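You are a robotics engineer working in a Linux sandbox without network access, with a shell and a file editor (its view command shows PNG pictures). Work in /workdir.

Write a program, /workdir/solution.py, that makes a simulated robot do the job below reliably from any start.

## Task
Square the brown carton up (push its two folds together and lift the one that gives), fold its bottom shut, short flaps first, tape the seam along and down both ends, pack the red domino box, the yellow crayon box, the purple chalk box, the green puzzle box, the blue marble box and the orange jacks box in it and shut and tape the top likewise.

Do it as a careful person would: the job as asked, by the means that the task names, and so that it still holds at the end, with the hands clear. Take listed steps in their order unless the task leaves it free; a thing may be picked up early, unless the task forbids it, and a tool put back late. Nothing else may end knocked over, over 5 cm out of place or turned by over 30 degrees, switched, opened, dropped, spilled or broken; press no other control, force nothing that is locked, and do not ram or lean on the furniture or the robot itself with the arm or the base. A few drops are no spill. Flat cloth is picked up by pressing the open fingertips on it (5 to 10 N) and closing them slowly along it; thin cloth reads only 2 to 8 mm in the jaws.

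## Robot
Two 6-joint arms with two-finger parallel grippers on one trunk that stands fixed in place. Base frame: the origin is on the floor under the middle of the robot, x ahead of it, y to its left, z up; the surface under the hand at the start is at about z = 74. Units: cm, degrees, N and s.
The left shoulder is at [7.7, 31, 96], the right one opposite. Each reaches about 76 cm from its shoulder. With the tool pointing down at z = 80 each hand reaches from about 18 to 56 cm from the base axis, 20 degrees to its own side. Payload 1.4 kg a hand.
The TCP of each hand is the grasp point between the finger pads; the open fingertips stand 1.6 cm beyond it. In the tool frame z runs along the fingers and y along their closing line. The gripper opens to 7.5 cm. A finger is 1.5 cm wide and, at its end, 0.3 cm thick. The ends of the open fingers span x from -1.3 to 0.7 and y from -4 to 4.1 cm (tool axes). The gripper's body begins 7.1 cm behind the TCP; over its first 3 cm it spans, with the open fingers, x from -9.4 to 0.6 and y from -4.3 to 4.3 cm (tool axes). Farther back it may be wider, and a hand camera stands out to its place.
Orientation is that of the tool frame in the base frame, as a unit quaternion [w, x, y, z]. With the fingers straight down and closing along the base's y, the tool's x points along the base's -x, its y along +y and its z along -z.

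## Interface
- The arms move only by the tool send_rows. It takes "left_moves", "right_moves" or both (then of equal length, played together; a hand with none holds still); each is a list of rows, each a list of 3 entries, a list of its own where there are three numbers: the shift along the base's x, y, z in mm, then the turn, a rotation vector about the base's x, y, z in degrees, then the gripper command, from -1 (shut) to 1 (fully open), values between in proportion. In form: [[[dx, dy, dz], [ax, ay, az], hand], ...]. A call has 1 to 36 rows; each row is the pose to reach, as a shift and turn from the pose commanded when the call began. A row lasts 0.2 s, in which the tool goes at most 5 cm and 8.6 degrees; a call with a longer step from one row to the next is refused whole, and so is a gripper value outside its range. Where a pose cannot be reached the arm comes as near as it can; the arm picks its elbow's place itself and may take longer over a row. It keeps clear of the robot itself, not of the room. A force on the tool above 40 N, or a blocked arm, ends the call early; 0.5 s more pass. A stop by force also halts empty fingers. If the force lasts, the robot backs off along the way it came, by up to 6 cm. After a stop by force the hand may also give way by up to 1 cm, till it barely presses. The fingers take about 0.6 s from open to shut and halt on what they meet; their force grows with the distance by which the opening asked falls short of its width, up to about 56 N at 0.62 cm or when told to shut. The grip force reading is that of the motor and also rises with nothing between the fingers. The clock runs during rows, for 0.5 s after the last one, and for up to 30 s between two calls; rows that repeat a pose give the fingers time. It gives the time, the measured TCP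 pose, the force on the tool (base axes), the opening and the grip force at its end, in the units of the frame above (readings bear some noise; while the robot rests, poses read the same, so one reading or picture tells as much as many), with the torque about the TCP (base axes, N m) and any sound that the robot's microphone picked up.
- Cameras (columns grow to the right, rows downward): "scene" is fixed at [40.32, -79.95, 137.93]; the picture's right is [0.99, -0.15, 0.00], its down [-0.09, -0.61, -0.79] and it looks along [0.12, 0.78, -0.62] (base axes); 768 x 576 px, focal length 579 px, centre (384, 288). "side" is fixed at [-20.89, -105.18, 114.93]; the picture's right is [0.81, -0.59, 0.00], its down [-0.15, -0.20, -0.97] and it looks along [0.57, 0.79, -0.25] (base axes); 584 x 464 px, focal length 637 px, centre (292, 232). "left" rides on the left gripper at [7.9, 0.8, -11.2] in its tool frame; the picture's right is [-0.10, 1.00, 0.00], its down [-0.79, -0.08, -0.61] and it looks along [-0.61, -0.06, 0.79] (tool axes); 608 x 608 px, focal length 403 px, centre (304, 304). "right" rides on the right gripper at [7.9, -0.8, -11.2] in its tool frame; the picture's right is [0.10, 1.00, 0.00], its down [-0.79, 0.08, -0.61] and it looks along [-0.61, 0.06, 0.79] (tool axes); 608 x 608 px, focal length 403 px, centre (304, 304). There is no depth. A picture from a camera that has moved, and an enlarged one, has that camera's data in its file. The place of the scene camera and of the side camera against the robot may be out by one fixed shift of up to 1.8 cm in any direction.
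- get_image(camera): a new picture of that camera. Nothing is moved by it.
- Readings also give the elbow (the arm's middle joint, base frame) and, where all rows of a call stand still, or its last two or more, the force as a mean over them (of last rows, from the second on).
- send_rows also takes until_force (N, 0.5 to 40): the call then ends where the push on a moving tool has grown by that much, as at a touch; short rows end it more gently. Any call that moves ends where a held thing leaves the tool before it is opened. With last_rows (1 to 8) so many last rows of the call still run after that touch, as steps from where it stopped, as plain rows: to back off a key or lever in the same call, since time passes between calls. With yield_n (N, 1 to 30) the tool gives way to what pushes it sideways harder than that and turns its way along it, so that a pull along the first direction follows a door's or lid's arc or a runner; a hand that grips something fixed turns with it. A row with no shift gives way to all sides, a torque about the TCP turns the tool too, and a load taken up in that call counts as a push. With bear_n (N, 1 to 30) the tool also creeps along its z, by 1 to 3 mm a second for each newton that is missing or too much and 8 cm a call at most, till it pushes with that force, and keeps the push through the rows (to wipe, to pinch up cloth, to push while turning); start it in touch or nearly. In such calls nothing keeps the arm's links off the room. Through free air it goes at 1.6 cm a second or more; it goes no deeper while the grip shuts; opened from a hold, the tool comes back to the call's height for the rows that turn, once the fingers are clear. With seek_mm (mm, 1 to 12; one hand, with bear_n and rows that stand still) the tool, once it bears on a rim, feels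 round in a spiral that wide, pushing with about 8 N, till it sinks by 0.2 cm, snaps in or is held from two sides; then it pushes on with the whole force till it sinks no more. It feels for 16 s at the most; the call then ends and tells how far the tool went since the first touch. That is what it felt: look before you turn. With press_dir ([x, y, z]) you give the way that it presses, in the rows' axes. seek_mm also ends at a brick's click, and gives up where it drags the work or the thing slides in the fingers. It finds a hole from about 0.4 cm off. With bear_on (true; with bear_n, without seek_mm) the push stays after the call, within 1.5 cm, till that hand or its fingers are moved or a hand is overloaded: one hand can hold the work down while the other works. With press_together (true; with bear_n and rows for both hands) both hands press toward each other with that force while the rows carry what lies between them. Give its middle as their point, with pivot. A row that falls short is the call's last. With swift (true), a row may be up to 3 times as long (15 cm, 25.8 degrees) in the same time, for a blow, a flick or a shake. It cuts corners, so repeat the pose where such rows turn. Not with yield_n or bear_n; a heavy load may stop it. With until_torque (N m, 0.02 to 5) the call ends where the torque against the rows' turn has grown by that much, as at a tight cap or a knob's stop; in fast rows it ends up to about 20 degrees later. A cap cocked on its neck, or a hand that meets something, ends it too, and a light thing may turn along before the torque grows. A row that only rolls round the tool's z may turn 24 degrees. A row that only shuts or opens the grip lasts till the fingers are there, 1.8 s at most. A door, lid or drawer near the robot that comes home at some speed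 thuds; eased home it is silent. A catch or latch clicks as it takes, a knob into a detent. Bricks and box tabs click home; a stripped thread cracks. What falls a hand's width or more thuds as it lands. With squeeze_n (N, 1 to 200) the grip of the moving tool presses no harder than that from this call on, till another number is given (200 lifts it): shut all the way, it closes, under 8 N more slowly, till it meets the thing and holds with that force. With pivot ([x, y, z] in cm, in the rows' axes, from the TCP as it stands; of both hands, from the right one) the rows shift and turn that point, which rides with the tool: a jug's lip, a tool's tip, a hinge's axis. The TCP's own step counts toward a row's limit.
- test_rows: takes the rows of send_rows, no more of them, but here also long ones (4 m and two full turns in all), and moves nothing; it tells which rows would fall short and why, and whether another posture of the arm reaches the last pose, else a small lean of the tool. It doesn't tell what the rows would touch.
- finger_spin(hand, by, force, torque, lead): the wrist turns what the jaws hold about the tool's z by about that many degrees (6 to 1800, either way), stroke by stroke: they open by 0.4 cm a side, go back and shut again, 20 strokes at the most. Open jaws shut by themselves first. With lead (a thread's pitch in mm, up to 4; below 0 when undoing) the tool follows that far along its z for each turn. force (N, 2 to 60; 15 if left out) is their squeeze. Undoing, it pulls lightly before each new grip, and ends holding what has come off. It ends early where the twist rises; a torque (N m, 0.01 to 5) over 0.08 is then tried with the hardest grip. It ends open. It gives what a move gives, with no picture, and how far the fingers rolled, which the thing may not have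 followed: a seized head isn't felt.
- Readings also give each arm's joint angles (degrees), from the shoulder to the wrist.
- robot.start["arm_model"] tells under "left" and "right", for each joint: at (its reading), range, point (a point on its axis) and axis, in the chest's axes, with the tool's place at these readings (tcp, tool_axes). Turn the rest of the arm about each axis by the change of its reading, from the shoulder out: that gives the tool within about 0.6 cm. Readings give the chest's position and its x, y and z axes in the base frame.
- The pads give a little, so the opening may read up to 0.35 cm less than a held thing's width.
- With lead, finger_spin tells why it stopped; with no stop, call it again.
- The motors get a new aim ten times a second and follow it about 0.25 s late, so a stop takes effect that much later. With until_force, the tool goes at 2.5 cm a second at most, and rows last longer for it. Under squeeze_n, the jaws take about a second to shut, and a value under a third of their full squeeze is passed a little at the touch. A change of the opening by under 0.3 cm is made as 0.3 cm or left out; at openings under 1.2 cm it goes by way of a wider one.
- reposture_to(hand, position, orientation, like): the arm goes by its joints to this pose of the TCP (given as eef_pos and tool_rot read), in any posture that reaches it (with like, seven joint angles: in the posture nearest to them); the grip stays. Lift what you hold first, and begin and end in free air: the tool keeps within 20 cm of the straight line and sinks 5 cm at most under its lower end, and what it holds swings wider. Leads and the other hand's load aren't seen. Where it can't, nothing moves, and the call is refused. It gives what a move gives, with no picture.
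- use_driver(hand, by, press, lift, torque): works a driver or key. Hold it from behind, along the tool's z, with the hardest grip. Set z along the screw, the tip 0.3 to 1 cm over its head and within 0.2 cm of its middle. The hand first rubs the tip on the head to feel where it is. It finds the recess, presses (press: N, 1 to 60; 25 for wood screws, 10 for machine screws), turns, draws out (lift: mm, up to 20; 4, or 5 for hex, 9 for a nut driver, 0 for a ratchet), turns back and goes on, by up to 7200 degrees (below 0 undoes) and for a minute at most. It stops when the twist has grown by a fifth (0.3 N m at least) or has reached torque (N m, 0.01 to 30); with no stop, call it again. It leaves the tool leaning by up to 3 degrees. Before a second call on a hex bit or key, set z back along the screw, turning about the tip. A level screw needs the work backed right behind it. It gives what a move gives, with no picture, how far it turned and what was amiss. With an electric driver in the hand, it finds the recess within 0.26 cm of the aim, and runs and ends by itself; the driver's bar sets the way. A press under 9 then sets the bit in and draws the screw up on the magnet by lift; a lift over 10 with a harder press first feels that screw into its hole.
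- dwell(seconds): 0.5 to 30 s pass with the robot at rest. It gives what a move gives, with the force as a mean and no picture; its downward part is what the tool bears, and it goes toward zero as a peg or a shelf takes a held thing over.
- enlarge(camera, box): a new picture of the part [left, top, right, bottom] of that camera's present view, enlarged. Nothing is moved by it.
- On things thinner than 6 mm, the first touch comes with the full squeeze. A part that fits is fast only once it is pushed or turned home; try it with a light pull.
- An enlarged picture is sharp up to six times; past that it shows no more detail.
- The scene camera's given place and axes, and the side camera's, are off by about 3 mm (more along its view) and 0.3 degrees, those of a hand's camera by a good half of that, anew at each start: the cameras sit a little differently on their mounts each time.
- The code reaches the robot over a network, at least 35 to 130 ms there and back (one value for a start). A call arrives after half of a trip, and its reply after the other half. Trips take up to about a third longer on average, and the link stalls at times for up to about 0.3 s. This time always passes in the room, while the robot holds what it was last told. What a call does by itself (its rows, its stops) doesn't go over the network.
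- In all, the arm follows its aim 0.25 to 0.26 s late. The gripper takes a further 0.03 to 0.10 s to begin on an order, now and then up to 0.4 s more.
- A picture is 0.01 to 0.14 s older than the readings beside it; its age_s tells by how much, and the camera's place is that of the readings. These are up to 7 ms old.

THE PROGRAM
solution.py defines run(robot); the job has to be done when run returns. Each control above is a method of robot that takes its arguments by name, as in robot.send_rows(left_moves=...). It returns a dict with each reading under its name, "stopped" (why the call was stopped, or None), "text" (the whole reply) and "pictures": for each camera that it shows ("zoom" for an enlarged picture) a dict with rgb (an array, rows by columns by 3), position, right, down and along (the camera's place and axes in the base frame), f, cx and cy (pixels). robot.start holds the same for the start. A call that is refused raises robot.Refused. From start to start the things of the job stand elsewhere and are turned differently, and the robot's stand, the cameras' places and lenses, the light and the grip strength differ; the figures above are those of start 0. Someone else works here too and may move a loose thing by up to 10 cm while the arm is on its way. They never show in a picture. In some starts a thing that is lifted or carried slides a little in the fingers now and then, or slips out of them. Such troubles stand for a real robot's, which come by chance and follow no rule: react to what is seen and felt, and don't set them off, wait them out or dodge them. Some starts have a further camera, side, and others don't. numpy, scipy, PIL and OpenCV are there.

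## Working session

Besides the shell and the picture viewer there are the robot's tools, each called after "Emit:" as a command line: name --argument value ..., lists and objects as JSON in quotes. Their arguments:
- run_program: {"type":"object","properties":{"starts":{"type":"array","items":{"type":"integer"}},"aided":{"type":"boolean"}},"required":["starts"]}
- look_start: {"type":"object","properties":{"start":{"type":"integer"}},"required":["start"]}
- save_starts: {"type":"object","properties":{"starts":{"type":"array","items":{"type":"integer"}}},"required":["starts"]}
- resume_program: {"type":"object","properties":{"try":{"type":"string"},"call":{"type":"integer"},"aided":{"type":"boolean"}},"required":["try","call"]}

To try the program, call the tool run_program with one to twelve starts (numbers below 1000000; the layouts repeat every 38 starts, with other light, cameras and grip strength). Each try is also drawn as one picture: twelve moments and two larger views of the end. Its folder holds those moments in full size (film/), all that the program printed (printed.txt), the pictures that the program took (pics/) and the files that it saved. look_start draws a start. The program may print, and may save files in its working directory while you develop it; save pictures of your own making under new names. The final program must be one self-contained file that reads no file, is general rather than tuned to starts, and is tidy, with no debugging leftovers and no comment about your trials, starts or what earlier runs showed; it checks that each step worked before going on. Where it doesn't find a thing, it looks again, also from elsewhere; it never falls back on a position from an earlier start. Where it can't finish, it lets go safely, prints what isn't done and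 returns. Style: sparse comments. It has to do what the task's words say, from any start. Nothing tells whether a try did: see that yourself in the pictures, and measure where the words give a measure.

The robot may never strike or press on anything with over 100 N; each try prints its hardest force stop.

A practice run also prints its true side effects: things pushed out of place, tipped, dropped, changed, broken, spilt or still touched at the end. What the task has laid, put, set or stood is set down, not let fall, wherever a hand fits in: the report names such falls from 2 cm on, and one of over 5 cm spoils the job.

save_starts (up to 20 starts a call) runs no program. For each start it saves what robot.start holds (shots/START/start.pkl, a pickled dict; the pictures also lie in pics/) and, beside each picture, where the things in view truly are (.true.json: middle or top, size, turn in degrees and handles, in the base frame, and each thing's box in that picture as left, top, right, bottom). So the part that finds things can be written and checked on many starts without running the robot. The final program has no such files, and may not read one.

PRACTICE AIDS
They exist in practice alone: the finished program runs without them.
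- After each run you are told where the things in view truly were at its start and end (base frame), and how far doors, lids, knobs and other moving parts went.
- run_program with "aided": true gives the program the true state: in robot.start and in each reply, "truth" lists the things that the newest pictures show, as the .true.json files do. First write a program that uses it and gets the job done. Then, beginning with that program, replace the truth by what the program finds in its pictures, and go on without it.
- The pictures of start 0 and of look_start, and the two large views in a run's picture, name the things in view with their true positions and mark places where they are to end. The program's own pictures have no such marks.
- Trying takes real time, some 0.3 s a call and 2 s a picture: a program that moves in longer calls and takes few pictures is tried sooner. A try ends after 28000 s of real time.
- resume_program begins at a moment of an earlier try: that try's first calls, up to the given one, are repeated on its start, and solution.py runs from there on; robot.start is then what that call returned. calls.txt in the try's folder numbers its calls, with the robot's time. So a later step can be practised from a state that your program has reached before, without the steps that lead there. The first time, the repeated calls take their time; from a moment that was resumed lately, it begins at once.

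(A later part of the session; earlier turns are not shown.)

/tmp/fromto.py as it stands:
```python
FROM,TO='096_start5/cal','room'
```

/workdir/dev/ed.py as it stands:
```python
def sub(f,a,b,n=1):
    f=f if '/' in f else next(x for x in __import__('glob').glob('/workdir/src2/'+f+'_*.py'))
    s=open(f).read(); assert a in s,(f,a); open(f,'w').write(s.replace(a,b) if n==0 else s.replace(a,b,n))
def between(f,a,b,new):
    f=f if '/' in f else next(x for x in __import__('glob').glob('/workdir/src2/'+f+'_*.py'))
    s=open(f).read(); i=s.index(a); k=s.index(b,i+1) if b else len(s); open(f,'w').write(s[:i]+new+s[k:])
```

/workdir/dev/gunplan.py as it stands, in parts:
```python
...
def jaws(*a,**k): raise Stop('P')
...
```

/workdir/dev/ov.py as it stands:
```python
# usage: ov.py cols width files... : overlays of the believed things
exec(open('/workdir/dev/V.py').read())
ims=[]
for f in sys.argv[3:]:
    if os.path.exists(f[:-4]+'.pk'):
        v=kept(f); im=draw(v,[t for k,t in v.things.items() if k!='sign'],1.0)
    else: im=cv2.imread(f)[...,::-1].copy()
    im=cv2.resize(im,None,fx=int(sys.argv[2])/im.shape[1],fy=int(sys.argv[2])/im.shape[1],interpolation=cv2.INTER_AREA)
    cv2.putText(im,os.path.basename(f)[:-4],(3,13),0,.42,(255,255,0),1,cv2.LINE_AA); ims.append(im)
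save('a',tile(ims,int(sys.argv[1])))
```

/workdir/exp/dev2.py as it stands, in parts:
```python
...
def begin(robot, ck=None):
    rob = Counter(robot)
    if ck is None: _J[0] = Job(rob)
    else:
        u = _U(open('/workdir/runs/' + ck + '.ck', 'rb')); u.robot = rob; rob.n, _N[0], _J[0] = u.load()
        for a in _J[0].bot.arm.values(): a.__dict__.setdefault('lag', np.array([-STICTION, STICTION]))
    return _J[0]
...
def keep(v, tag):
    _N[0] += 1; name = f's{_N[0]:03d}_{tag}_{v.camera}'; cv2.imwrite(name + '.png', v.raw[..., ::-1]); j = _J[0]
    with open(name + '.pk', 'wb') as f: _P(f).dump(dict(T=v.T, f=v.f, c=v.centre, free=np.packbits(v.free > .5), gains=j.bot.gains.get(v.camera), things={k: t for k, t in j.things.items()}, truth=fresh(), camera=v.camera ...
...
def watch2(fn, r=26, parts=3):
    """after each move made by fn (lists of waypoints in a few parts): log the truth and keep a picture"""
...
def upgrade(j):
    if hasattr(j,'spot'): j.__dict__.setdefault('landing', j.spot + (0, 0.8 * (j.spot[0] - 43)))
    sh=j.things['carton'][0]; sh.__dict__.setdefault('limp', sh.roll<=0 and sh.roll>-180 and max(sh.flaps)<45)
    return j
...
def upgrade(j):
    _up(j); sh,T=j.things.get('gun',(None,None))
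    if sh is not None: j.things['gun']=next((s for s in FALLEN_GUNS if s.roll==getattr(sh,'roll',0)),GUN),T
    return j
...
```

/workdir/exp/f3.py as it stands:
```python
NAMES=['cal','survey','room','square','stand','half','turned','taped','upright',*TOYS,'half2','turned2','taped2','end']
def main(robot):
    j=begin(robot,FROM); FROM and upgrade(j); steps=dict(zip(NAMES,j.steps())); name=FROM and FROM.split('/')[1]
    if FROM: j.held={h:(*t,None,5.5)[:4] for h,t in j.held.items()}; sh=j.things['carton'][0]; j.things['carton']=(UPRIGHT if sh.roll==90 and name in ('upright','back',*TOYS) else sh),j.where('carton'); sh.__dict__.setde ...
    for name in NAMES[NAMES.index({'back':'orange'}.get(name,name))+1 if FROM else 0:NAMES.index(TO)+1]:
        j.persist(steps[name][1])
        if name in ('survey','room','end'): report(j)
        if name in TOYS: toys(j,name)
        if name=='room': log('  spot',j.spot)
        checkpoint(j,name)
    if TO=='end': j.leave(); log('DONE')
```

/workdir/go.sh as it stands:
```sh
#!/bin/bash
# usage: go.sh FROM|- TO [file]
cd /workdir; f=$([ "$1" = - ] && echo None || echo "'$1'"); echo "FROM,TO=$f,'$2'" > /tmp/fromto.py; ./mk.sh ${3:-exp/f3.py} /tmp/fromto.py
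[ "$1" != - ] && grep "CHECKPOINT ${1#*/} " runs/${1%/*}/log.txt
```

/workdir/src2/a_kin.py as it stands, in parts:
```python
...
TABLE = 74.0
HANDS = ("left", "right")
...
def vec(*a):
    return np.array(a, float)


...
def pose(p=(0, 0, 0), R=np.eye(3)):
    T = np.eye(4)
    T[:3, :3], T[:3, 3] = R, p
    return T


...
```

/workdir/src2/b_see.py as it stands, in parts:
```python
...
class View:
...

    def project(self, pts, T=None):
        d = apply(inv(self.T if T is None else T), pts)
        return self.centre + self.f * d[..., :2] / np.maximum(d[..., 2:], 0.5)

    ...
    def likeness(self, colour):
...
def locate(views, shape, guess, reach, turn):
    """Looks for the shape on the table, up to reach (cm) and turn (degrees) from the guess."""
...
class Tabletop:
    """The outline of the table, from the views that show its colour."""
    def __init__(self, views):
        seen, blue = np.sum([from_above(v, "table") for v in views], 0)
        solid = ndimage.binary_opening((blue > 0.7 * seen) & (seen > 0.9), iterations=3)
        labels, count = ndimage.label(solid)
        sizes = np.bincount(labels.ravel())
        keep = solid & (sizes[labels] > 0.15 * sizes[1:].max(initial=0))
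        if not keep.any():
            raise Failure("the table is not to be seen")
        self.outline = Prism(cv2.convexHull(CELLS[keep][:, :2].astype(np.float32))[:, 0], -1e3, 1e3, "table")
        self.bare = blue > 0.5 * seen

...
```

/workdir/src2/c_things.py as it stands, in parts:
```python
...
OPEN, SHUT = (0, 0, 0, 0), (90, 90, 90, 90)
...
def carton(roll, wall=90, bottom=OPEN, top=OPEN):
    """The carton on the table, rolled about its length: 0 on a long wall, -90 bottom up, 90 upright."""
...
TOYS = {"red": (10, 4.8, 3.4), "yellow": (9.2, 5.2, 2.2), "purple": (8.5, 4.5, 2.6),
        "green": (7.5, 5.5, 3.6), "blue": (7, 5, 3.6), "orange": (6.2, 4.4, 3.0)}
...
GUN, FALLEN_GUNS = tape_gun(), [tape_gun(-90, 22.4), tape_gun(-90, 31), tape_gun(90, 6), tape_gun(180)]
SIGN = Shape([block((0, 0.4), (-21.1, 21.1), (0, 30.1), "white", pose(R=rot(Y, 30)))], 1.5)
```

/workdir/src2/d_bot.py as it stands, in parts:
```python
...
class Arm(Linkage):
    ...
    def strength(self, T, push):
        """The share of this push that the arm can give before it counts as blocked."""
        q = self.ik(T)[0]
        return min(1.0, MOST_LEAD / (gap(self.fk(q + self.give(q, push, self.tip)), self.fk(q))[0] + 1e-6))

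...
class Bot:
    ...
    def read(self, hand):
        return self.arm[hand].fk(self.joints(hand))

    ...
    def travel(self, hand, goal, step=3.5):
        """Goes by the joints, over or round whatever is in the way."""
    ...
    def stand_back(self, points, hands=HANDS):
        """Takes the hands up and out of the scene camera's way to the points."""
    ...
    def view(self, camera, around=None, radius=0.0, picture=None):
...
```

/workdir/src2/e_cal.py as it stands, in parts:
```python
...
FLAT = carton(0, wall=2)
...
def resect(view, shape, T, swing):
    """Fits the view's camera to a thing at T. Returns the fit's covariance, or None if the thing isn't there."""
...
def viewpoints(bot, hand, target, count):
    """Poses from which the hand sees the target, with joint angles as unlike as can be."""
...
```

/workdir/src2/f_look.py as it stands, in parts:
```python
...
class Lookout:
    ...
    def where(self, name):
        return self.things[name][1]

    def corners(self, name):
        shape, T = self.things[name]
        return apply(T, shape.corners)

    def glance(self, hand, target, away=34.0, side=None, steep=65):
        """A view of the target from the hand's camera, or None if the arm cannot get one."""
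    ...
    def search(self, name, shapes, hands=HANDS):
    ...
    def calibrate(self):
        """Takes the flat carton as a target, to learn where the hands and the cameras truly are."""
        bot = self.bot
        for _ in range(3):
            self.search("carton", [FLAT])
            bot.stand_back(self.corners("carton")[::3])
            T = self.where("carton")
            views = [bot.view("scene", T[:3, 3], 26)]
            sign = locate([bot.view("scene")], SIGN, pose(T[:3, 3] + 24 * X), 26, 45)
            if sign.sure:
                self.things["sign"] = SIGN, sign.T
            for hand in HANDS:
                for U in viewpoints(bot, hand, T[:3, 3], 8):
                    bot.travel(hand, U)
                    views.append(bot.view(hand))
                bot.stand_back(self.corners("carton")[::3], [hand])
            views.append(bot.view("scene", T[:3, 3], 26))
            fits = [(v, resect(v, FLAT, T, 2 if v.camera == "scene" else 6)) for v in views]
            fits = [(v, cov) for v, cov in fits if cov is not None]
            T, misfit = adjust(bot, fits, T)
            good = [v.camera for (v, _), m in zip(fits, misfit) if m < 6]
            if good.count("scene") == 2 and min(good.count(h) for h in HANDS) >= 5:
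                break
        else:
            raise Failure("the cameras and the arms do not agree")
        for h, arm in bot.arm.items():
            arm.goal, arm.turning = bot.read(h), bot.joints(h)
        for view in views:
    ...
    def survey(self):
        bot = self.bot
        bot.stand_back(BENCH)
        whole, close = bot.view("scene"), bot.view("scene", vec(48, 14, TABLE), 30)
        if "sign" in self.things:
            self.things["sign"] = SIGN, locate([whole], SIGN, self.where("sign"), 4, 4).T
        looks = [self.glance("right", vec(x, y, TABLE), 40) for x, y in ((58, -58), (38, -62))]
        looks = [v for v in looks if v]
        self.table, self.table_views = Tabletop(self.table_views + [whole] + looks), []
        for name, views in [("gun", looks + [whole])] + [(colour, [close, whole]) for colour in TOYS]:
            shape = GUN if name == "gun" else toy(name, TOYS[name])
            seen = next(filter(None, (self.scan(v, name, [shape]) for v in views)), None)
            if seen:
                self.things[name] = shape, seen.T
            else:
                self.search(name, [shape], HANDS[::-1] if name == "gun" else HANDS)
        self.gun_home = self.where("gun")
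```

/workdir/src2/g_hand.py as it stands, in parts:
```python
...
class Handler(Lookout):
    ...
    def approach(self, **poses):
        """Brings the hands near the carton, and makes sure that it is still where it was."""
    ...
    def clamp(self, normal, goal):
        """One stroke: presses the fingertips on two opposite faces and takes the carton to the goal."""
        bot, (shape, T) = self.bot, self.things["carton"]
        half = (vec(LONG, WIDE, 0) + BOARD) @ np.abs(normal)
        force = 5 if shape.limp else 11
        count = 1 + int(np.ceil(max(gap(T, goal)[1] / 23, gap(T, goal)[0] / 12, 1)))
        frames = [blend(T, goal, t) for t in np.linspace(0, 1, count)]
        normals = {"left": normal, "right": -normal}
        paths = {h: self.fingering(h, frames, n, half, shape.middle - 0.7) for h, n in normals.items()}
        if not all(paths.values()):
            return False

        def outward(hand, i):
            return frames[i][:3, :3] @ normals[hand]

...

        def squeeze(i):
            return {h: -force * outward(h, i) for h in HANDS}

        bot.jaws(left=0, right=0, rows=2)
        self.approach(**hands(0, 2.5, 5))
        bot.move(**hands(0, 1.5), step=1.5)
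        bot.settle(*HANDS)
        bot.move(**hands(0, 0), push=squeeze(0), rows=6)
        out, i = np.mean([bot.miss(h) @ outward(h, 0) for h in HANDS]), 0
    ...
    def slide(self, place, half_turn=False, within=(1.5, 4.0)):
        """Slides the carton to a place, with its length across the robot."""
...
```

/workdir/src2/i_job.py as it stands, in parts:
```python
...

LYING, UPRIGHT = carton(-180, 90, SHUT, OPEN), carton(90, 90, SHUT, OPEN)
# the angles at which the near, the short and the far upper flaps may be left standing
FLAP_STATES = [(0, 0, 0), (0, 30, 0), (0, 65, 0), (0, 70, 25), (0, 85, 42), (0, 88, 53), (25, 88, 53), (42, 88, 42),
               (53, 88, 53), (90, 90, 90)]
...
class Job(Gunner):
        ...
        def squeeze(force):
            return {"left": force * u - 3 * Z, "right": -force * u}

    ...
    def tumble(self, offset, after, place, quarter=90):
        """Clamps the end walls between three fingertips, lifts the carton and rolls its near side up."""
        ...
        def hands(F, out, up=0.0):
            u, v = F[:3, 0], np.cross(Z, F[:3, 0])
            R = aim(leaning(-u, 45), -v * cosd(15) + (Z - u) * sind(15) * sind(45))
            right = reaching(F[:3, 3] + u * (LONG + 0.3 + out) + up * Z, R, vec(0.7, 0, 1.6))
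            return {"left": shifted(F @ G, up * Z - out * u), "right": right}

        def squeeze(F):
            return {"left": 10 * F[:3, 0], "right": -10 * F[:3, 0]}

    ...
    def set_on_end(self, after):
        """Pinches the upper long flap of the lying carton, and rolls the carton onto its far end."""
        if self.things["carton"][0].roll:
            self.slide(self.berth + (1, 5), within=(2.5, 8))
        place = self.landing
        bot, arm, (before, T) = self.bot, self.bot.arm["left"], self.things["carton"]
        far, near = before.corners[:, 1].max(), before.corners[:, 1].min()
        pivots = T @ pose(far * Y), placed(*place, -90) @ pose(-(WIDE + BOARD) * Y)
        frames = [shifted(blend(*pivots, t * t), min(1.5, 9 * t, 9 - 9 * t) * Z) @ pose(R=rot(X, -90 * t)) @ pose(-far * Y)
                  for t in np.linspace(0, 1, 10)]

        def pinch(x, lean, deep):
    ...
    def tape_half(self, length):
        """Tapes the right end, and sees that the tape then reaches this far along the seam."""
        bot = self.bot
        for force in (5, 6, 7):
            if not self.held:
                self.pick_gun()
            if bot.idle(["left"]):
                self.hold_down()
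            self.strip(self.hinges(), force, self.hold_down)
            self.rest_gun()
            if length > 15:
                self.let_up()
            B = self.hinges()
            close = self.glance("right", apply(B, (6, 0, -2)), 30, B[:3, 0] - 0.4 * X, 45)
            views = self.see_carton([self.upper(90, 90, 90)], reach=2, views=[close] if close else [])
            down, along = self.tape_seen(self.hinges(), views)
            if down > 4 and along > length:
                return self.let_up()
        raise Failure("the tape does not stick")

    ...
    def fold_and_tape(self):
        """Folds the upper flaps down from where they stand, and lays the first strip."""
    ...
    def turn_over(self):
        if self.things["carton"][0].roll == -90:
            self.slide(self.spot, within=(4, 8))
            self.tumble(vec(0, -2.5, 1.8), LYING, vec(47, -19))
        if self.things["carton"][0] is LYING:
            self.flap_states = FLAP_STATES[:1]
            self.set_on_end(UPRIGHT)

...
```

```bash
cd /workdir && cat > /tmp/e.py <<'E'
exec(open('/workdir/dev/ed.py').read())
# clamp
sub('g',"        force = 5 if shape.limp else 11\n","")
sub('g',"""        def squeeze(i):
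            return {h: -force * outward(h, i) for h in HANDS}

        bot.jaws(left=0, right=0, rows=2)
        self.approach(**hands(0, 2.5, 5))""","""        def squeeze(i):
            push = {h: -force * outward(h, i) for h in HANDS}
            share = min(bot.arm[h].strength(paths[h][i], 1.3 * push[h]) for h in HANDS)
            return {h: share * push[h] for h in HANDS}

        force = 5 if shape.limp else (3.5 + 0.3 * half) * (1.3 if shape.roll == 90 else 1)
        bot.jaws(left=0, right=0, rows=2)
        self.approach(**hands(0, 2.5, 5))""")
# tumble
sub('i','return {"left": 10 * F[:3, 0], "right": -10 * F[:3, 0]}','return {"left": 6.3 * F[:3, 0], "right": -6.3 * F[:3, 0]}')
sub('i',"self.slide(self.berth + (1, 5), within=(2.5, 8))","self.slide(LYING_PLACE, within=(1.6, 5))")
sub('i',"self.tumble(vec(0, -2.5, 1.8), LYING, vec(47, -19))","self.tumble(vec(0, -2.5, 1.8), LYING, LYING_PLACE)")
sub('i',"LYING, UPRIGHT = carton(-180, 90, SHUT, OPEN), carton(90, 90, SHUT, OPEN)\n","LYING, UPRIGHT = carton(-180, 90, SHUT, OPEN), carton(90, 90, SHUT, OPEN)\nLYING_PLACE = vec(49, -18.5)\n")
# survey and memory
sub('b',"""    def project(self, pts, T=None):""","""    def shrink(self):
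        \"\"\"Forgets all of the picture but where it shows the table.\"\"\"
        self.maps = {"table": self.likeness("table")}
        self.rgb = self.lab = self.hsv = None

    def project(self, pts, T=None):""")
between('f',"""            views = [bot.view("scene", T[:3, 3], 26)]
""","""            T, misfit = adjust""","""            fits = [fit(bot.view("scene", T[:3, 3], 26))]
            sign = locate([bot.view("scene")], SIGN, pose(T[:3, 3] + 24 * X), 26, 45)
            if sign.sure:
                self.things["sign"] = SIGN, sign.T
            for hand in HANDS:
                for U in viewpoints(bot, hand, T[:3, 3], 8):
                    bot.travel(hand, U)
                    fits.append(fit(bot.view(hand)))
                bot.stand_back(self.corners("carton")[::3], [hand])
            fits.append(fit(bot.view("scene", T[:3, 3], 26)))
            views, fits = [v for v, _ in fits], [(v, cov) for v, cov in fits if cov is not None]
""")
sub('f',"""        bot = self.bot
        for _ in range(3):
            self.search("carton", [FLAT])""","""        bot = self.bot

        def fit(view):
            spread = resect(view, FLAT, T, 2 if view.camera == "scene" else 6)
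            view.shrink()
            return view, spread

        for _ in range(3):
            self.search("carton", [FLAT])""")
between('f',"""        looks = [self.glance("right", vec(x, y, TABLE), 40)""","""            shape = GUN if name""","""        right = [v for v in (self.glance("right", vec(x, y, TABLE), 40) for x, y in ((58, -58), (38, -62))) if v]
        left = [v for v in (self.glance("left", vec(x, 20, TABLE), 40) for x in (54, 38)) if v]
        self.table = Tabletop(self.table_views + [whole] + right + left)
        for name, views in [("gun", right + [whole])] + [(colour, [close, *left, whole]) for colour in TOYS]:
""")
sub('b',"""        if not keep.any():""","""        keep &= keep.sum(1, keepdims=True) > 36
        if not keep.any():""")
E
python3 /tmp/e.py; cat dev/dry.py | head -80; cat src2/h_gun.py
```

```text
"""Dry run with a toy renderer. usage: dry.py start[,start...] [-v] [-f (skip calibration)]"""
import sys, os, pickle, runpy, numpy as np, glob, json, cv2, colorsys, time
from scipy.spatial.transform import Rotation as Ro
os.environ['OMP_NUM_THREADS']='1'; cv2.setNumThreads(1)
def one(s):
    os.makedirs(f'/tmp/dry/{s}',exist_ok=True); os.chdir(f'/tmp/dry/{s}'); open('log.txt','w').close()
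    G={'__name__':'solution'}; exec(compile(open('/workdir/solution.py').read(),'/workdir/solution.py','exec'),G); g=type('g',(),G); G['DRY']=True
    pose,placed,apply,inv=G['pose'],G['placed'],G['apply'],G['inv']; log=G['log']
    W=pickle.load(open('/workdir/dev/worlds.pkl','rb'))[s]
    world={k:({'carton':G['FLAT'],'gun':G['GUN'],'sign':G['SIGN']}.get(k) or G['toy'](k,G['TOYS'][k]),T) for k,T in W.items() if k!='table'}
    table=G['Shape']([G['block']((0,70),(-62,62),(-2,0),'table')],50),W['table']
    def rgb(c):
        if c in ('black','white'): return np.full(3,.1 if c=='black' else .8)
        h,_,lo,hi=G['COLOURS'][c]; return np.array(colorsys.hsv_to_rgb(h%360/360,(lo+min(hi,.95))/2,.65))
    def render(p,T,f,c):
        H,Wd=p['rgb'].shape[:2]; im=np.full((H,Wd,3),(110,100,92),'u1'); faces=[]; j=G['_J'][0]
        things={**(j.things if j.gun_home is not None else world),**SHOWN,**{n:(sh,j.bot.goal(h)@inv(j.bot.arm[h].grip)) for h,(n,sh,*_) in j.held.items()}}
        for name,(sh,U) in [('table',table),*things.items()]:
            for part in sh.parts:
                P=apply(inv(T)@U,part.corners); n=len(P)//2
                for k,idx in enumerate([[i,(i+1)%n,n+(i+1)%n,n+i] for i in range(n)]+[list(range(n)),list(range(n,2*n))]):
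                    nw=U[:3,:3]@part.normals[k]; Q=P[idx]
                    if (T[:3,:3].T@nw)@Q[0]<0:
                        C=[]
                        for a,b in zip(Q,np.roll(Q,-1,0)):
                            if a[2]>1: C.append(a)
                            if (a[2]>1)!=(b[2]>1): C.append(a+(b-a)*(1-a[2])/(b[2]-a[2]))
                        if len(C)>2: C=np.array(C); faces.append((1e5 if name=='table' else np.linalg.norm(Q.mean(0))-3*apply(U,part.corners[idx])[:,2].mean()*(sh is G['FLAT'] or name=='gun'),c+f*C[:,:2]/C[:,2:]-.5,rgb(part.colour)*(.8+.2*nw[2]+.13*nw[0]+.06*nw[1])))
        for _,uv,col in sorted(faces,key=lambda t:-t[0]): cv2.fillConvexPoly(im,(uv*16).round().astype('i4'),(col*255).tolist(),cv2.LINE_AA,4)
        return dict(rgb=im,position=T[:3,3],right=T[:3,0],down=T[:3,1],along=T[:3,2],f=f,cx=c[0],cy=c[1])
    SHOWN={}
    class Mock:
        class Refused(Exception): pass
        def __init__(self): self.start=pickle.load(open(f'/workdir/shots/{s}/start.pkl','rb')); self.pics=self.start['pictures']; self.rows=self.calls=self.shots=0; self.M={}
        def rep(self):
            b=G['_J'][0].bot; r=dict(b.last,stopped=None,text='heard: rip'); r.pop('pictures',None); self.calls+=1
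            for h in G['HANDS']:
                a=b.arm[h]; T=a.nominal.fk(a.ik(a.goal)[0]); x,y,z,w=Ro.from_matrix(T[:3,:3]).as_quat(); r[h+'_eef_pos']=list(T[:3,3]); r[h+'_tool_rot']=[w,x,y,z]; r[h+'_gripper_width']=max(a.opening,getattr(G['_J'][0],'_w',{}).get(h,0))
            return r
        def send_rows(self,**k):
            for key in ('left_moves','right_moves'):
                if key in k:
                    R=k[key]; assert 1<=len(R)<=36; P=np.array([[0,0,0]]+[r[0] for r in R]); assert np.linalg.norm(np.diff(P,axis=0),axis=1).max()<=50
            self.rows+=len(R); return self.rep()
        def dwell(self,**k): return self.rep()
        def reposture_to(self,**k): return self.rep()
        def test_rows(self,**k): self.tests=getattr(self,"tests",0)+1; return {"text":""}
        def get_image(self,camera):
            p=self.pics[camera]; T=G['camera_pose'](p); self.shots+=1
            if camera in G['HANDS']:
                b=G['_J'][0].bot; old,b.last=b.last,self.start; M=inv(b.reported(camera))@T; b.last=old; T=b.reported(camera)@M
            return {'pictures':{camera:render(p,T,p['f'],np.array([p['cx'],p['cy']]))}}
        def enlarge(self,camera,box):
            p=self.pics[camera]; H,Wd=p['rgb'].shape[:2]; assert 0<=box[0]<box[2]<=Wd and 0<=box[1]<box[3]<=H,box; k=Wd/(box[2]-box[0]); self.shots+=1
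            return {'pictures':{'zoom':render(p,G['camera_pose'](p),p['f']*k,(np.array([p['cx'],p['cy']])-box[:2])*k)}}
    see=G['Lookout'].see_carton
    def seeing(self,shapes=None,guess=None,*a,**k):
        SHOWN['carton']=((shapes or [self.things['carton'][0]])[0],self.where('carton') if guess is None else guess); r=see(self,shapes,guess,*a,**k); self.things['carton']=SHOWN.pop('carton'); return r
    G['Lookout'].see_carton=seeing
    def sleeve(self,*a): return self.things['carton'][0].wall
    G['Job'].see_sleeve=sleeve
    take=G['Handler'].take
    def taking(self,hand,name,plan,squeeze,width,weight):
        self._w={hand:width}; take(self,hand,name,plan,squeeze,width,weight); log('  took',hand,name,G['show'](self.bot.goal(hand)@inv(self.bot.arm[hand].grip)))
    G['Handler'].take=taking
    rel=G['Handler'].release
    def releasing(self,hand,T,*a): rel(self,hand,T,*a); self._w={}; log('  put',G['show'](T))
    G['Handler'].release=releasing
    inc=G['Job'].stow
    G['Job'].stow=lambda self,n:(inc(self,n),setattr(self,'_w',{}))
    hard=G['expect']
    def soft(c,msg):
        if not c and any(w in msg for w in ('reach','room','way','place','get a')): hard(c,msg)
    G['expect']=soft
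    if '-f' in sys.argv:
        def cal(self):
            self.things.update(carton=world['carton'],sign=world['sign']); self.bot.stand_back(G['BENCH']); self.table_views=[self.glance('left',np.array([40.,5,74]),45)]
        G['Lookout'].calibrate=cal
        class S:
            def __init__(self,views,shape,T,*a,**k): self.shape,self.T,self.sure,self.merit,self.share,self.count,self.score,self.doubt=shape,T,True,1,1,99,1,0; self.fair=True


# ---------------------------------------------------------------- the tape gun

TAPING_GRIP = pose(HANDLE, aim(leaning(X, 15), X))


def handle_grips():
    """Grips from above for carrying the gun, the steadiest first."""
    for flip, lean, along in product((1, -1), (15, 28, 40, 50, 0, -15, -30, -42), (-9.5, -11.5, -14, -16.5)):
        corner = vec(0.7 if lean * flip >= 0 else -1.3, 0, 1.6)
        grip = reaching((along, HANDLE[1], 0.7), aim(leaning(X, lean), -flip * X), corner)
        if GUN.parts[0].outside(apply(grip, outline(2.2))).min() > 0.3 and grip[0, 3] > -17:
            yield grip


CARRYING_GRIPS = sorted(handle_grips(), key=lambda grip: grip[0, 3] < -16)


class Gunner(Handler):
    """Moves the tape gun, and lays tape with it."""

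    def gun_grips(self, T, least=0.0, among=CARRYING_GRIPS):
        return [grip for grip in among if self.ease("right", T @ grip, 5.5, ["gun"]) >= least]

    def move_gun(self, places):
        """Carries the gun to the first of these places that one grip serves, or else to where it is easier to take."""
        now = self.where("gun")
        grips = {least: self.gun_grips(now, least) for least in (0.5, 0)}
        if not grips[0]:
            return self.draw_near("gun")

        def first(places):
            return next(((grip, T) for T in places for least in grips for grip in self.gun_grips(T, least, grips[least])), None)

        def halfway():
            found = self.free_places("gun", (38, 44, 50), (-48, -54, -60), range(-60, 61, 20))
            found.sort(key=lambda p: abs(yaw_of(p[1]) + 25) / 10 - min(p[0], 4))
            return (T for room, T in found if room > 1.5 and gap(T, now)[1] > 15)

        choice = first(places) or first(halfway())
        expect(choice, "there is no place within reach for the tape gun")
        self.take("right", "gun", self.as_planned("gun", choice[0], 5.5), 200, 2.2, GUN_WEIGHT)
        self.put("right", choice[1], 5.5)
        self.see_gun()

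    def tip_gun_over(self):
        """Pushes the gun, which stands on an edge, over onto its plate."""
        bot, (shape, T) = self.bot, self.things["gun"]
        way = -(T @ shape.frame)[:3, 2]
        path = self.poking("right", [apply(T @ shape.frame, 7.8 * Z) + 3.4 * Z], [])
        expect(path, "the fallen tape gun is out of reach")
        bot.jaws(right=0, rows=2)
        bot.make_way("right", path[0])
        bot.travel("right", shifted(path[0], 5 * Z - 2 * way))
        bot.move(right=path[0], step=1.5)
        bot.move(right=shifted(path[0], 8.5 * way), step=0.7)
        bot.move(right=shifted(path[0], 4 * way + 7 * Z))
        self.things["gun"] = GUN, shifted(T, 8 * way)
        self.find("gun")

    def turn_gun_up(self):
        """Takes the gun, which lies hub down, by its handle and stands it on the rim of its roll."""
        (shape, now), edge = self.things["gun"], tape_gun(-100, 5)
        grips = [shape.frame @ turned(G, rot(X, 180), (0, HANDLE[1], 2.9)) for G in CARRYING_GRIPS]
        grips = [G for G in grips if self.ease("right", now @ G, 5.5, ["gun"]) >= 0]
        places = self.free_places("gun", np.arange(32, 66, 4), np.arange(-72, -30, 4), range(0, 360, 20), shape=edge)
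        places.sort(key=lambda p: np.linalg.norm(p[1][:2, 3] - (45, -55)) - 3 * min(p[0], 7))
        ends = [T @ edge.frame @ inv(shape.frame) for room, T in places if room > 3]
        grip, end = next(((G, T) for least in (0.5, 0) for T in ends for G in grips[:4]
                          if self.ease("right", T @ G, 7.5, ["gun"]) >= least), (None, None))
        if grip is None:
            return self.draw_near("gun")
        self.take("right", "gun", self.as_planned("gun", grip, 5.5), 200, 2.2, GUN_WEIGHT)
        self.put("right", end, 7.5, away=Z - 7 * (end @ grip)[:3, 2])
        self.find("gun")

    def right_gun(self):
        for _ in range(6):
            if self.things["gun"][0] is GUN:
                return
            self.turn_gun_up() if self.things["gun"][0].roll == 180 else self.tip_gun_over()
        raise Failure("the tape gun does not come to lie on its plate")

    def see_gun(self):
        seen = locate([self.bot.view("right")], GUN, self.where("gun"), 3, 15)
        if seen.sure:
            self.things["gun"] = GUN, seen.T
        else:
            self.find("gun")

    def gun_ready(self, T, least=0.0):
        return self.ease("right", T @ TAPING_GRIP, 5.5, ["gun"]) >= least and not self.in_the_way(GUN, T)

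    def stage_gun(self):
        """Lays the gun out of the way, turned so that the wrist can take it for taping."""
        for _ in range(6):
            self.right_gun()
            now = self.where("gun")
            if self.gun_ready(now):
                return
            places = self.free_places("gun", np.arange(32, 66, 3), np.arange(-76, -44, 3), (10, 22, 35, -110, -125), self.zones)
            near = self.gun_home if gap(now, self.gun_home)[0] > 12 else now
            places.sort(key=lambda p: gap(p[1], near)[0] + gap(p[1], near)[1] / 8 - 3 * min(p[0], 4))
            self.move_gun(T for least in (0.9, 0.3) for room, T in places if room > 1.5 and self.gun_ready(T, least))
        raise Failure("the tape gun cannot be laid ready")

    def return_gun(self):
        if self.gun_home is None:
            return
        for _ in range(6):
            self.right_gun()
            off = gap(*(T @ pose((-4, -1, 0)) for T in (self.where("gun"), self.gun_home)))
            if off[0] < 2 and off[1] < 10:
                return
            self.move_gun([self.gun_home])
        raise Failure("the tape gun is not back in its place")

    def pick_gun(self):
        def plan():
            if self.things["gun"][0] is not GUN or not self.gun_ready(self.where("gun")):
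                raise Moved("the tape gun has moved")
            return TAPING_GRIP, 5.5, np.eye(4)

        self.take("right", "gun", plan, 200, 2.2, GUN_WEIGHT)
        self.sit_gun(self.bot.arm["right"].grip)

    def rest_gun(self):
        self.put("right", *self.held["right"][2:])
        self.see_gun()

    def sit_gun(self, grip):
        self.bot.arm["right"].carry(GUN, grip, GUN_WEIGHT, apply(inv(grip), ROLLER))

    def see_gun_held(self):
        """Sees how the gun, held upright, sits between the pads."""
        bot, arm = self.bot, self.bot.arm["right"]
        views = [bot.view("right")]
        tool = bot.read("right")
        guess = tool @ inv(arm.grip)
        views.append(bot.view("scene", guess[:3, 3], 20))

        def slip(T, x):
            return nudged(tool, x) @ inv(tool) @ T

        def fit(x, z, turn):
            start = slip(guess, vec(x, 0, z, 0, turn, 0))
            return Sighting(views, GUN, start, (1.2, 0.8, 0.5, 0.3, 0.2), slip, (0.5, 0.15, 0.5, 1.5, 5, 1.5))

        seen = max((fit(*x) for x in product((0, -1.2, 1.2), (0, -0.8, 0.8), (0, -7, 7, -16, 16))),
                   key=lambda s: s.share + min(s.count, 80) / 200 - 0.01 * gap(s.T, guess)[1])
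        expect(seen.share > 0.5 and seen.count > 25, "the tape gun is not to be seen in the hand")
        self.sit_gun(inv(seen.T) @ tool)

    def strip(self, B, force, midway):
        """Rolls tape up the right end wall and along the seam to past its middle. B lies amid the upper hinges."""
        bot, arm, u = self.bot, self.bot.arm["right"], B[:3, 0]
        wall, top, aside = LONG + BOARD + 0.9, 1.3, 0.0

        def roller_at(x, z, tilt):
            down, axle = leaning(-u, tilt), np.cross(u, Z)
            R = np.column_stack([down, np.cross(axle, down), axle])
            return reaching(apply(B, (x, aside, z)), R, ROLLER) @ arm.grip

        def go(x, z, tilt=12, push=(0, 0), step=0.6, rows=2, steer=0.6):
            nonlocal aside
            pushes = {"right": push[0] * u + push[1] * Z, "left": bot.arm["left"].push[2] * Z - 0.6 * push[0] * u}
            bot.move(right=roller_at(x, z, tilt), push=pushes, step=step, turn=4, rows=rows)
            at = apply(inv(B), bot.tip("right"))
            aside = np.clip(aside - steer * at[1], -2, 2)
            return at

        def up_the_wall():
            go(wall + 2.5, -6.2, step=1.5, steer=0)
            bot.settle("right")
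            bot.heard = ""
            edge, ahead = go(wall, -6.2, push=(-1, 0))[0], 0.0
            for z, share in ((-6.4, 0.6), (-6.4, 1), (-4.6, 1), (-3, 1), (-1.6, 1), (-0.5, 0.9), (top - 0.9, 0.7)):
                at = go(np.clip(edge, wall - 2, wall + 2), z - ahead, push=(-share * force, share * (z < 0)))
                if at[2] > 0:
                    break
                edge, ahead = at[0], np.clip(ahead + 0.7 * (at[2] - z) * (z > -6), -1, 2)
                expect(abs(edge - wall) < 2.5, "the roller is not on the carton's wall")
            return edge

        bot.travel("right", roller_at(wall + 6, -5, 12), step=2.5)
        self.see_gun_held()
        for shift in (0, 1.5, -3):
            B, aside = B @ pose(shift * Y), 0.0
            edge = up_the_wall()
            if "rip" in bot.heard:
                go(edge - 0.2, top + 1.1, push=(-0.5, 0))
                go(edge - 2.1, top + 0.9)
                at = go(edge - 2.1, top, push=(-1, -force - 1), rows=5)
                for x, tilt in ((8.5, 15), (6.5, 15), (4.5, 15), (2, 22), (0, 25), (-2, 25)):
                    expect(at[2] > -1.5, "the roller is not on the carton")
                    if x == 2:
                        midway()
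                    rips = bot.heard.count("rip")
                    at = go(x, np.clip(at[2], top - 1, top + 1), tilt, push=(-1.5, -force - 3))
                    force = min(force + (bot.heard.count("rip") == rips), 8)
                go(at[0], at[2], 30, steer=0, rows=4)
                go(at[0], at[2] + 4, 35, steer=0, step=1)
                go(8, 10, 30, step=2, steer=0)
                break
            go(edge, -1, steer=0)
            go(edge + 2.5, -1, steer=0, step=1)
        go(19, 7, 20, step=2, steer=0)
        self.see_gun_held()

    def tape_seen(self, B, views):
        """How far tape runs from the top's right edge: down the end wall, and along the seam."""
        runs = []
        for way, normal, length in ((-Z, X, 7), (-X, Z, 21.5)):
            steps = np.arange(0.8, length, 0.5)
            line = apply(B, (LONG + BOARD) * X + steps[:, None, None] * way + np.outer((-4.5, -1.1, 1.1, 4.5), Y))
            taped = np.zeros(len(steps), bool)
            for view in views:
                if unit(apply(inv(B), view.T[:3, 3]) - LONG * X) @ normal > 0.15:
                    pixels = view.project(line)
                    tint = np.log(view.sample(view.rgb, pixels) + 0.01) @ (1, 0, -1)
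                    card = np.where(view.sample(view.free, pixels[:, ::3]) > 0.99, tint[:, ::3], 9).min(1)
                    middle = np.where(view.sample(view.free, pixels[:, 1:3]) > 0.99, tint[:, 1:3], 0).max(1)
                    taped |= (middle > card + 0.2) & (card > 0.1)
            bare = ~(taped[:-1] | taped[1:])
            runs.append(steps[np.append(bare, True).argmax()])
        return runs
```

```bash
cd /workdir && cat exp/x1.py; cat mk.sh; cat > exp/x1.py <<'E'
def main(robot):
    j=begin(robot,FROM); upgrade(j); sh=j.things['carton'][0]; j.things['carton']=UPRIGHT,j.where('carton')
    watch2('fold_far_flap',r=20,parts=1)
    j.fold_near_flap=lambda: 1/0
    j.fold_and_tape()
E
./go.sh 096_start7/orange end exp/x1.py
```

```text
def main(robot):
    j=upgrade(begin(robot,FROM))
    j.held={h:(*t,None,5.5)[:4] for h,t in j.held.items()}
    j.things['carton']=UPRIGHT,j.where('carton'); UPRIGHT.__dict__.setdefault('flaps',(0,0,0))
    j.persist=lambda step: step()
    go_on(j,'orange',TO)
#!/bin/bash
# usage: mk.sh exp/file.py  -> solution.py = src2/*.py + dev2 + file
cd /workdir; cat src2/*.py exp/dev2.py "$@" > solution.py; python3 -m py_compile solution.py && echo built
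built
CHECKPOINT orange call 1066 t 1823.7 real 1450
```

Emit:
resume_program --try "096_start7" --call 1066 --aided true

```text
start 7: the program ran to its end; ended at 2019 s after 136 calls; force stops 1, the hardest at 43 N; side effects: post carton back top is still touched; post carton left top is still touched; picture: runs/098_start7/film.png
truly, at the start (base frame, cm): red domino box middle [37.0, 0.8, 75.7], turned 1.0 degrees; brown carton inside top [54.3, -8.3, 81.8], turned -147.0 degrees; yellow crayon box middle [53.9, 12.4, 75.1], turned -168.0 degrees; purple chalk box middle [67.9, 22.2, 75.3], turned 113.0 degrees; green puzzle box middle [47.9, 23.6, 75.8], turned -121.0 degrees; blue marble box middle [39.6, 9.9, 75.8], turned 96.0 degrees; orange jacks box middle [57.4, 28.9, 75.5], turned 114.0 degrees; brown carton right bottom flap middle [36.7, -15.2, 74.4], turned to -0.0 degrees (shut 90.0, open 0.0); brown carton back bottom flap middle [39.4, -12.9, 75.1], turned to 0.0 degrees (shut 90.0, open 0.0); brown carton right wall middle [41.0, -21.8, 74.4], turned to 2.0 degrees (shut 90.0, open 0.0); brown carton back wall middle [44.0, -19.9, 75.1], turned to 178.0 degrees (shut 90.0, open 0.0); brown carton right top flap middle [45.5, -28.5, 74.4], turned to -0.0 degrees (shut 90.0, open 0.0); brown carton back top flap middle [48.6, -26.9, 75.1], turned to 0.0 degrees (shut 90.0, open 0.0); brown carton front bottom flap middle [51.9, -4.7, 74.2], turned to 0.0 degrees (shut 90.0, open 0.0); brown carton left bottom flap middle [55.0, -3.0, 74.8], turned to 0.0 degrees (shut 90.0, open 0.0); brown carton left wall middle [59.4, -9.7, 74.8], turned to 2.0 degrees (shut 90.0, open 0.0)
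truly, at the end (base frame, cm): brown carton middle [34.6, -12.4, 78.6], turned 85.0 degrees; green puzzle box middle [45.5, -17.8, 78.4], turned 85.0 degrees; blue marble box middle [38.5, -11.9, 79.4], turned -91.0 degrees; orange jacks box middle [45.0, -11.7, 81.4], turned -92.0 degrees; brown carton back top flap middle [47.4, -12.8, 89.2], turned to 14.9 degrees (shut 90.0, open 0.0); brown carton right top flap middle [42.3, -5.3, 84.2], turned to 88.3 degrees (shut 90.0, open 0.0); brown carton left top flap middle [40.5, -20.0, 84.9], turned to 77.2 degrees (shut 90.0, open 0.0); brown carton back wall middle [49.8, -13.0, 81.3], turned to 92.7 degrees (shut 90.0, open 0.0); brown carton left wall middle [41.3, -23.8, 80.0], turned to 87.2 degrees (shut 90.0, open 0.0); brown carton right wall middle [43.2, -1.5, 80.0], turned to 87.2 degrees (shut 90.0, open 0.0); brown carton left bottom flap middle [42.1, -20.1, 75.8], turned to 89.7 degrees (shut 90.0, open 0.0); brown carton back bottom flap middle [46.8, -12.7, 76.1], turned to 90.0 degrees (shut 90.0, open 0.0); brown carton front top flap middle [33.1, -12.2, 86.9], turned to -1.5 degrees (shut 90.0, open 0.0); brown carton front bottom flap middle [39.2, -12.8, 74.8], turned to 90.0 degrees (shut 90.0, open 0.0); leaflet middle [82.8, -20.1, 87.3], turned -98.0 degrees; red tape gun middle [52.1, -56.4, 76.9], turned 41.0 degrees
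truly, parts that move: brown carton right bottom flap turns from 90 (shut) to 0 (open) degrees: -0 at the start, -0 to 125.9 on the way, 89.7 at the end; brown carton back bottom flap turns from 90 (shut) to 0 (open) degrees: 0 at the start, -2.3 to 90.3 on the way, 90 at the end; brown carton right wall turns from 90 (shut) to 0 (open) degrees: 2 at the start, 2 to 134.2 on the way, 87.2 at the end; brown carton back wall turns from 90 (shut) to 0 (open) degrees: 178 at the start, 45.8 to 178 on the way, 92.7 at the end; brown carton right top flap turns from 90 (shut) to 0 (open) degrees: -0 at the start, -1.3 to 102.6 on the way, 88.3 at the end; brown carton back top flap turns from 90 (shut) to 0 (open) degrees: 0 at the start, -11.2 to 14.9 on the way, 14.9 at the end; brown carton front bottom flap turns from 90 (shut) to 0 (open) degrees: 0 at the start, -1.3 to 90.3 on the way, 90 at the end; brown carton left bottom flap turns from 90 (shut) to 0 (open) degrees: 0 at the start, 0 to 123.9 on the way, 89.7 at the end
```

```bash
cd /workdir && cut -c1-230 runs/098_start7/log.txt | tail -32; ls runs/098_start7/*snap.png; cat o.sh; tail -5 runs/098_start7/trace.txt | cut -c1-200; cat dev/force.py
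```

```text
  see slide:1589>clamp:1567 (43.0,-13.0,-90)->(43.5,-12.5,-93) r90 w90 n827 sh0.61 sc0.42 v3 | [35.9, -13.0, 78.7] yaw 87.0 tilt 90 wall 87.5 fbf=90 ftf=6 lbf=90 rbf=90
  see fold_and_tape:2265>fold_short_flaps:2089 (43.5,-12.5,-93)->(43.3,-12.5,-95) r90 w90 n849 sh0.65 sc0.40 v3 | [35.7, -12.6, 78.7] yaw 85.0 tilt 90 wall 87.5 fbf=90 ftf=6 lbf=90 rbf=90
  see fold_short_flaps:2086>spread_long_flaps:2081 (43.3,-12.5,-95)->(43.2,-12.5,-93) r90 w90 n837 sh0.66 sc0.49 v3 | [35.5, -12.8, 78.7] yaw 86.0 tilt 90 wall 87.5 lbf=90 rbf=90
  see fold_and_tape:2265>fold_short_flaps:2088 (43.2,-12.5,-93)->(43.0,-12.5,-95) r90 w90 n415 sh0.42 sc0.20 v3 | [35.4, -12.4, 78.7] yaw 85.0 tilt 90 wall 87.5 lbf=90 ltf=68 rtf=55
  TRUE fold_far_flap2140 [35.4, -12.4, 78.7] yaw 85.0 tilt 90 wall 87.5 lbf=90 ltf=68 rtf=55
       l [50.5 -7.5 95. ] e[ 0.  -0.1  1.6] w5.98 | r [ 48.8 -19.1  92.6] e[-0.5 -0.1 -0.7] w5.98
  TRUE fold_far_flap2142 [35.4, -12.4, 78.7] yaw 85.0 tilt 90 wall 87.5 bbf=90 ltf=68 rbf=90 rtf=60
       l [50.3 -7.3 86.9] e[-0.4  0.  -1.1] w5.98 | r [ 49.6 -18.9  88.4] e[-0.   0.1  0.3] w5.98
  TRUE fold_far_flap2145 [35.4, -12.4, 78.7] yaw 85.0 tilt 90 wall 87.5 bbf=90 lbf=90 ltf=94 rbf=90 rtf=89
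       l [50.7 -7.5 84. ] e[-0.2 -0.1  0.2] w5.98 | r [ 49.3 -18.7  84. ] e[-0.5  0.2  0.2] w5.98
  TRUE fold_far_flap2145 [35.4, -12.4, 78.7] yaw 85.0 tilt 90 wall 87.5 lbf=90 ltf=92 rbf=90 rtf=89
       l [50.8 -7.5 83.9] e[-0.1 -0.1  0.1] w5.14 | r [ 49.6 -18.9  84.1] e[-0.2  0.1  0.3] w5.11
  TRUE fold_far_flap2145 [35.4, -12.4, 78.7] yaw 85.0 tilt 90 wall 87.5 lbf=90 ltf=90 rbf=90 rtf=87
       l [50.9 -7.6 83.9] e[ 0.1 -0.2  0.1] w3.67 | r [ 49.8 -19.   84.1] e[ 0.1 -0.   0.3] w3.67
  TRUE fold_far_flap2145 [35.4, -12.4, 78.7] yaw 85.0 tilt 90 wall 87.5 btf=5 lbf=90 ltf=77 rbf=90 rtf=86
       l [51.5 -7.6 84.2] e[ 0.7 -0.2  0.4] w1.44 | r [ 50.5 -19.   84.3] e[ 0.7 -0.1  0.5] w1.44
  TRUE fold_far_flap2150 [34.9, -12.3, 78.7] yaw 85.0 tilt 84 wall 87.4 btf=14 lbf=90 ltf=77 rbf=90 rtf=87
       l [49.8 -7.5 85.6] e[-0.9 -0.1  1.9] w0.45 | r [ 48.9 -19.   85.7] e[-0.7 -0.1  2. ] w0.59
  !! STOP fold_and_tape:2267>fold_far_flap:2150 stopped in row 4 (right hand): the force on the tool passed its limit at 43 N (the readings are from after the stop); the commande
  !! FAIL fold_and_tape:2267>fold_far_flap:2150 stopped in row 4 (right hand): the force on the tool passed its limit at 43 N (the readings are from
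ABORT Failure('stopped in row 4 (right hand): the force on the tool passed its limit at 43 N (the readings are from after the stop); the commanded pose is now the measured one') [('main', 2616), ('fold_and_tape', 2267), ('fold_far
  TRUE abort [34.6, -12.4, 78.6] yaw 85.0 tilt 80 wall 87.2 btf=15 lbf=90 ltf=77 rbf=90 rtf=88
runs/098_start7/s209_fold_far_flap2140_snap.png
runs/098_start7/s210_fold_far_flap2142_snap.png
runs/098_start7/s211_fold_far_flap2145_snap.png
runs/098_start7/s212_fold_far_flap2145_snap.png
runs/098_start7/s213_fold_far_flap2145_snap.png
runs/098_start7/s214_fold_far_flap2145_snap.png
runs/098_start7/s215_fold_far_flap2150_snap.png
runs/098_start7/s216_abort_snap.png
#!/bin/bash
# usage: o.sh cols width n1 n2 ... (picture numbers of the last run; RUN=dir to choose)
cd /workdir; d=${RUN:-$(ls -d runs/* | tail -1)}; c=$1; w=$2; shift 2; fs=""; for n in "$@"; do fs="$fs $(ls $d/s$(printf %03d $n)_*.png)"; done; python3 dev/ov.py $c $w $fs
1194 fold_and_tape:2267>fold_far_flap:2145 l [50.9 -7.6 83.9] e[ 0.1 -0.2  0.1] r1 w3.67 p[-0. -0. -2.] r [ 49.8 -19.   84.1] e[ 0.1 -0.   0.3] r1 w3.67 p[-0. -0. -3.]
1196 fold_and_tape:2267>fold_far_flap:2145 l [51.5 -7.6 84.2] e[ 0.7 -0.2  0.4] r2 w1.44 p[-0. -0. -3.] r [ 50.5 -19.   84.3] e[ 0.7 -0.1  0.5] r2 w1.44 p[-0. -0. -4.]
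1198 fold_far_flap:2147>jaws:834 l [51.  -7.6 84.1] e[ 0.2 -0.2  0.3] r2 w0.35 p[-0. -0. -3.] r [ 50.  -19.1  84.3] e[ 0.3 -0.1  0.5] r1 w0.49 p[-0. -0. -4.]
1199 fold_and_tape:2267>fold_far_flap:2150 l [49.8 -7.5 85.6] e[-0.9 -0.1  1.9] r3 w0.45 p[-0. -0. -4.] r [ 48.9 -19.   85.7] e[-0.7 -0.1  2. ] r2 w0.59 p[-0. -0. -5.]
1201 fold_and_tape:2267>fold_far_flap:2150 l [49.4 -7.4 86.8] e[0. 0. 0.] r0 w1.19 r [ 48.4 -19.   86.9] e[0. 0. 0.] r0 w1.08
exec(open('/workdir/dev/V.py').read())
run,h=sys.argv[1:3]; ns=set(range(int(sys.argv[3]),int(sys.argv[4])+1)); f=open(f'/workdir/runs/{run}/joints.pk','rb'); L=Linkage(h)
while True:
    try: n,name,k,d=pickle.load(f)
    except EOFError: break
    if n in ns:
        qc,q,way,trim,push,w=d[h]; A=np.column_stack([L.give(q,e,FINGERTIP) for e in np.eye(3)]); F=np.linalg.lstsq(A,qc-q,rcond=None)[0]
        print(n,'q',q.round(0),'lead',(qc-q).round(1),'F',F.round(1),'res',(qc-q-A@F).round(1),'push',push.round(0))
```

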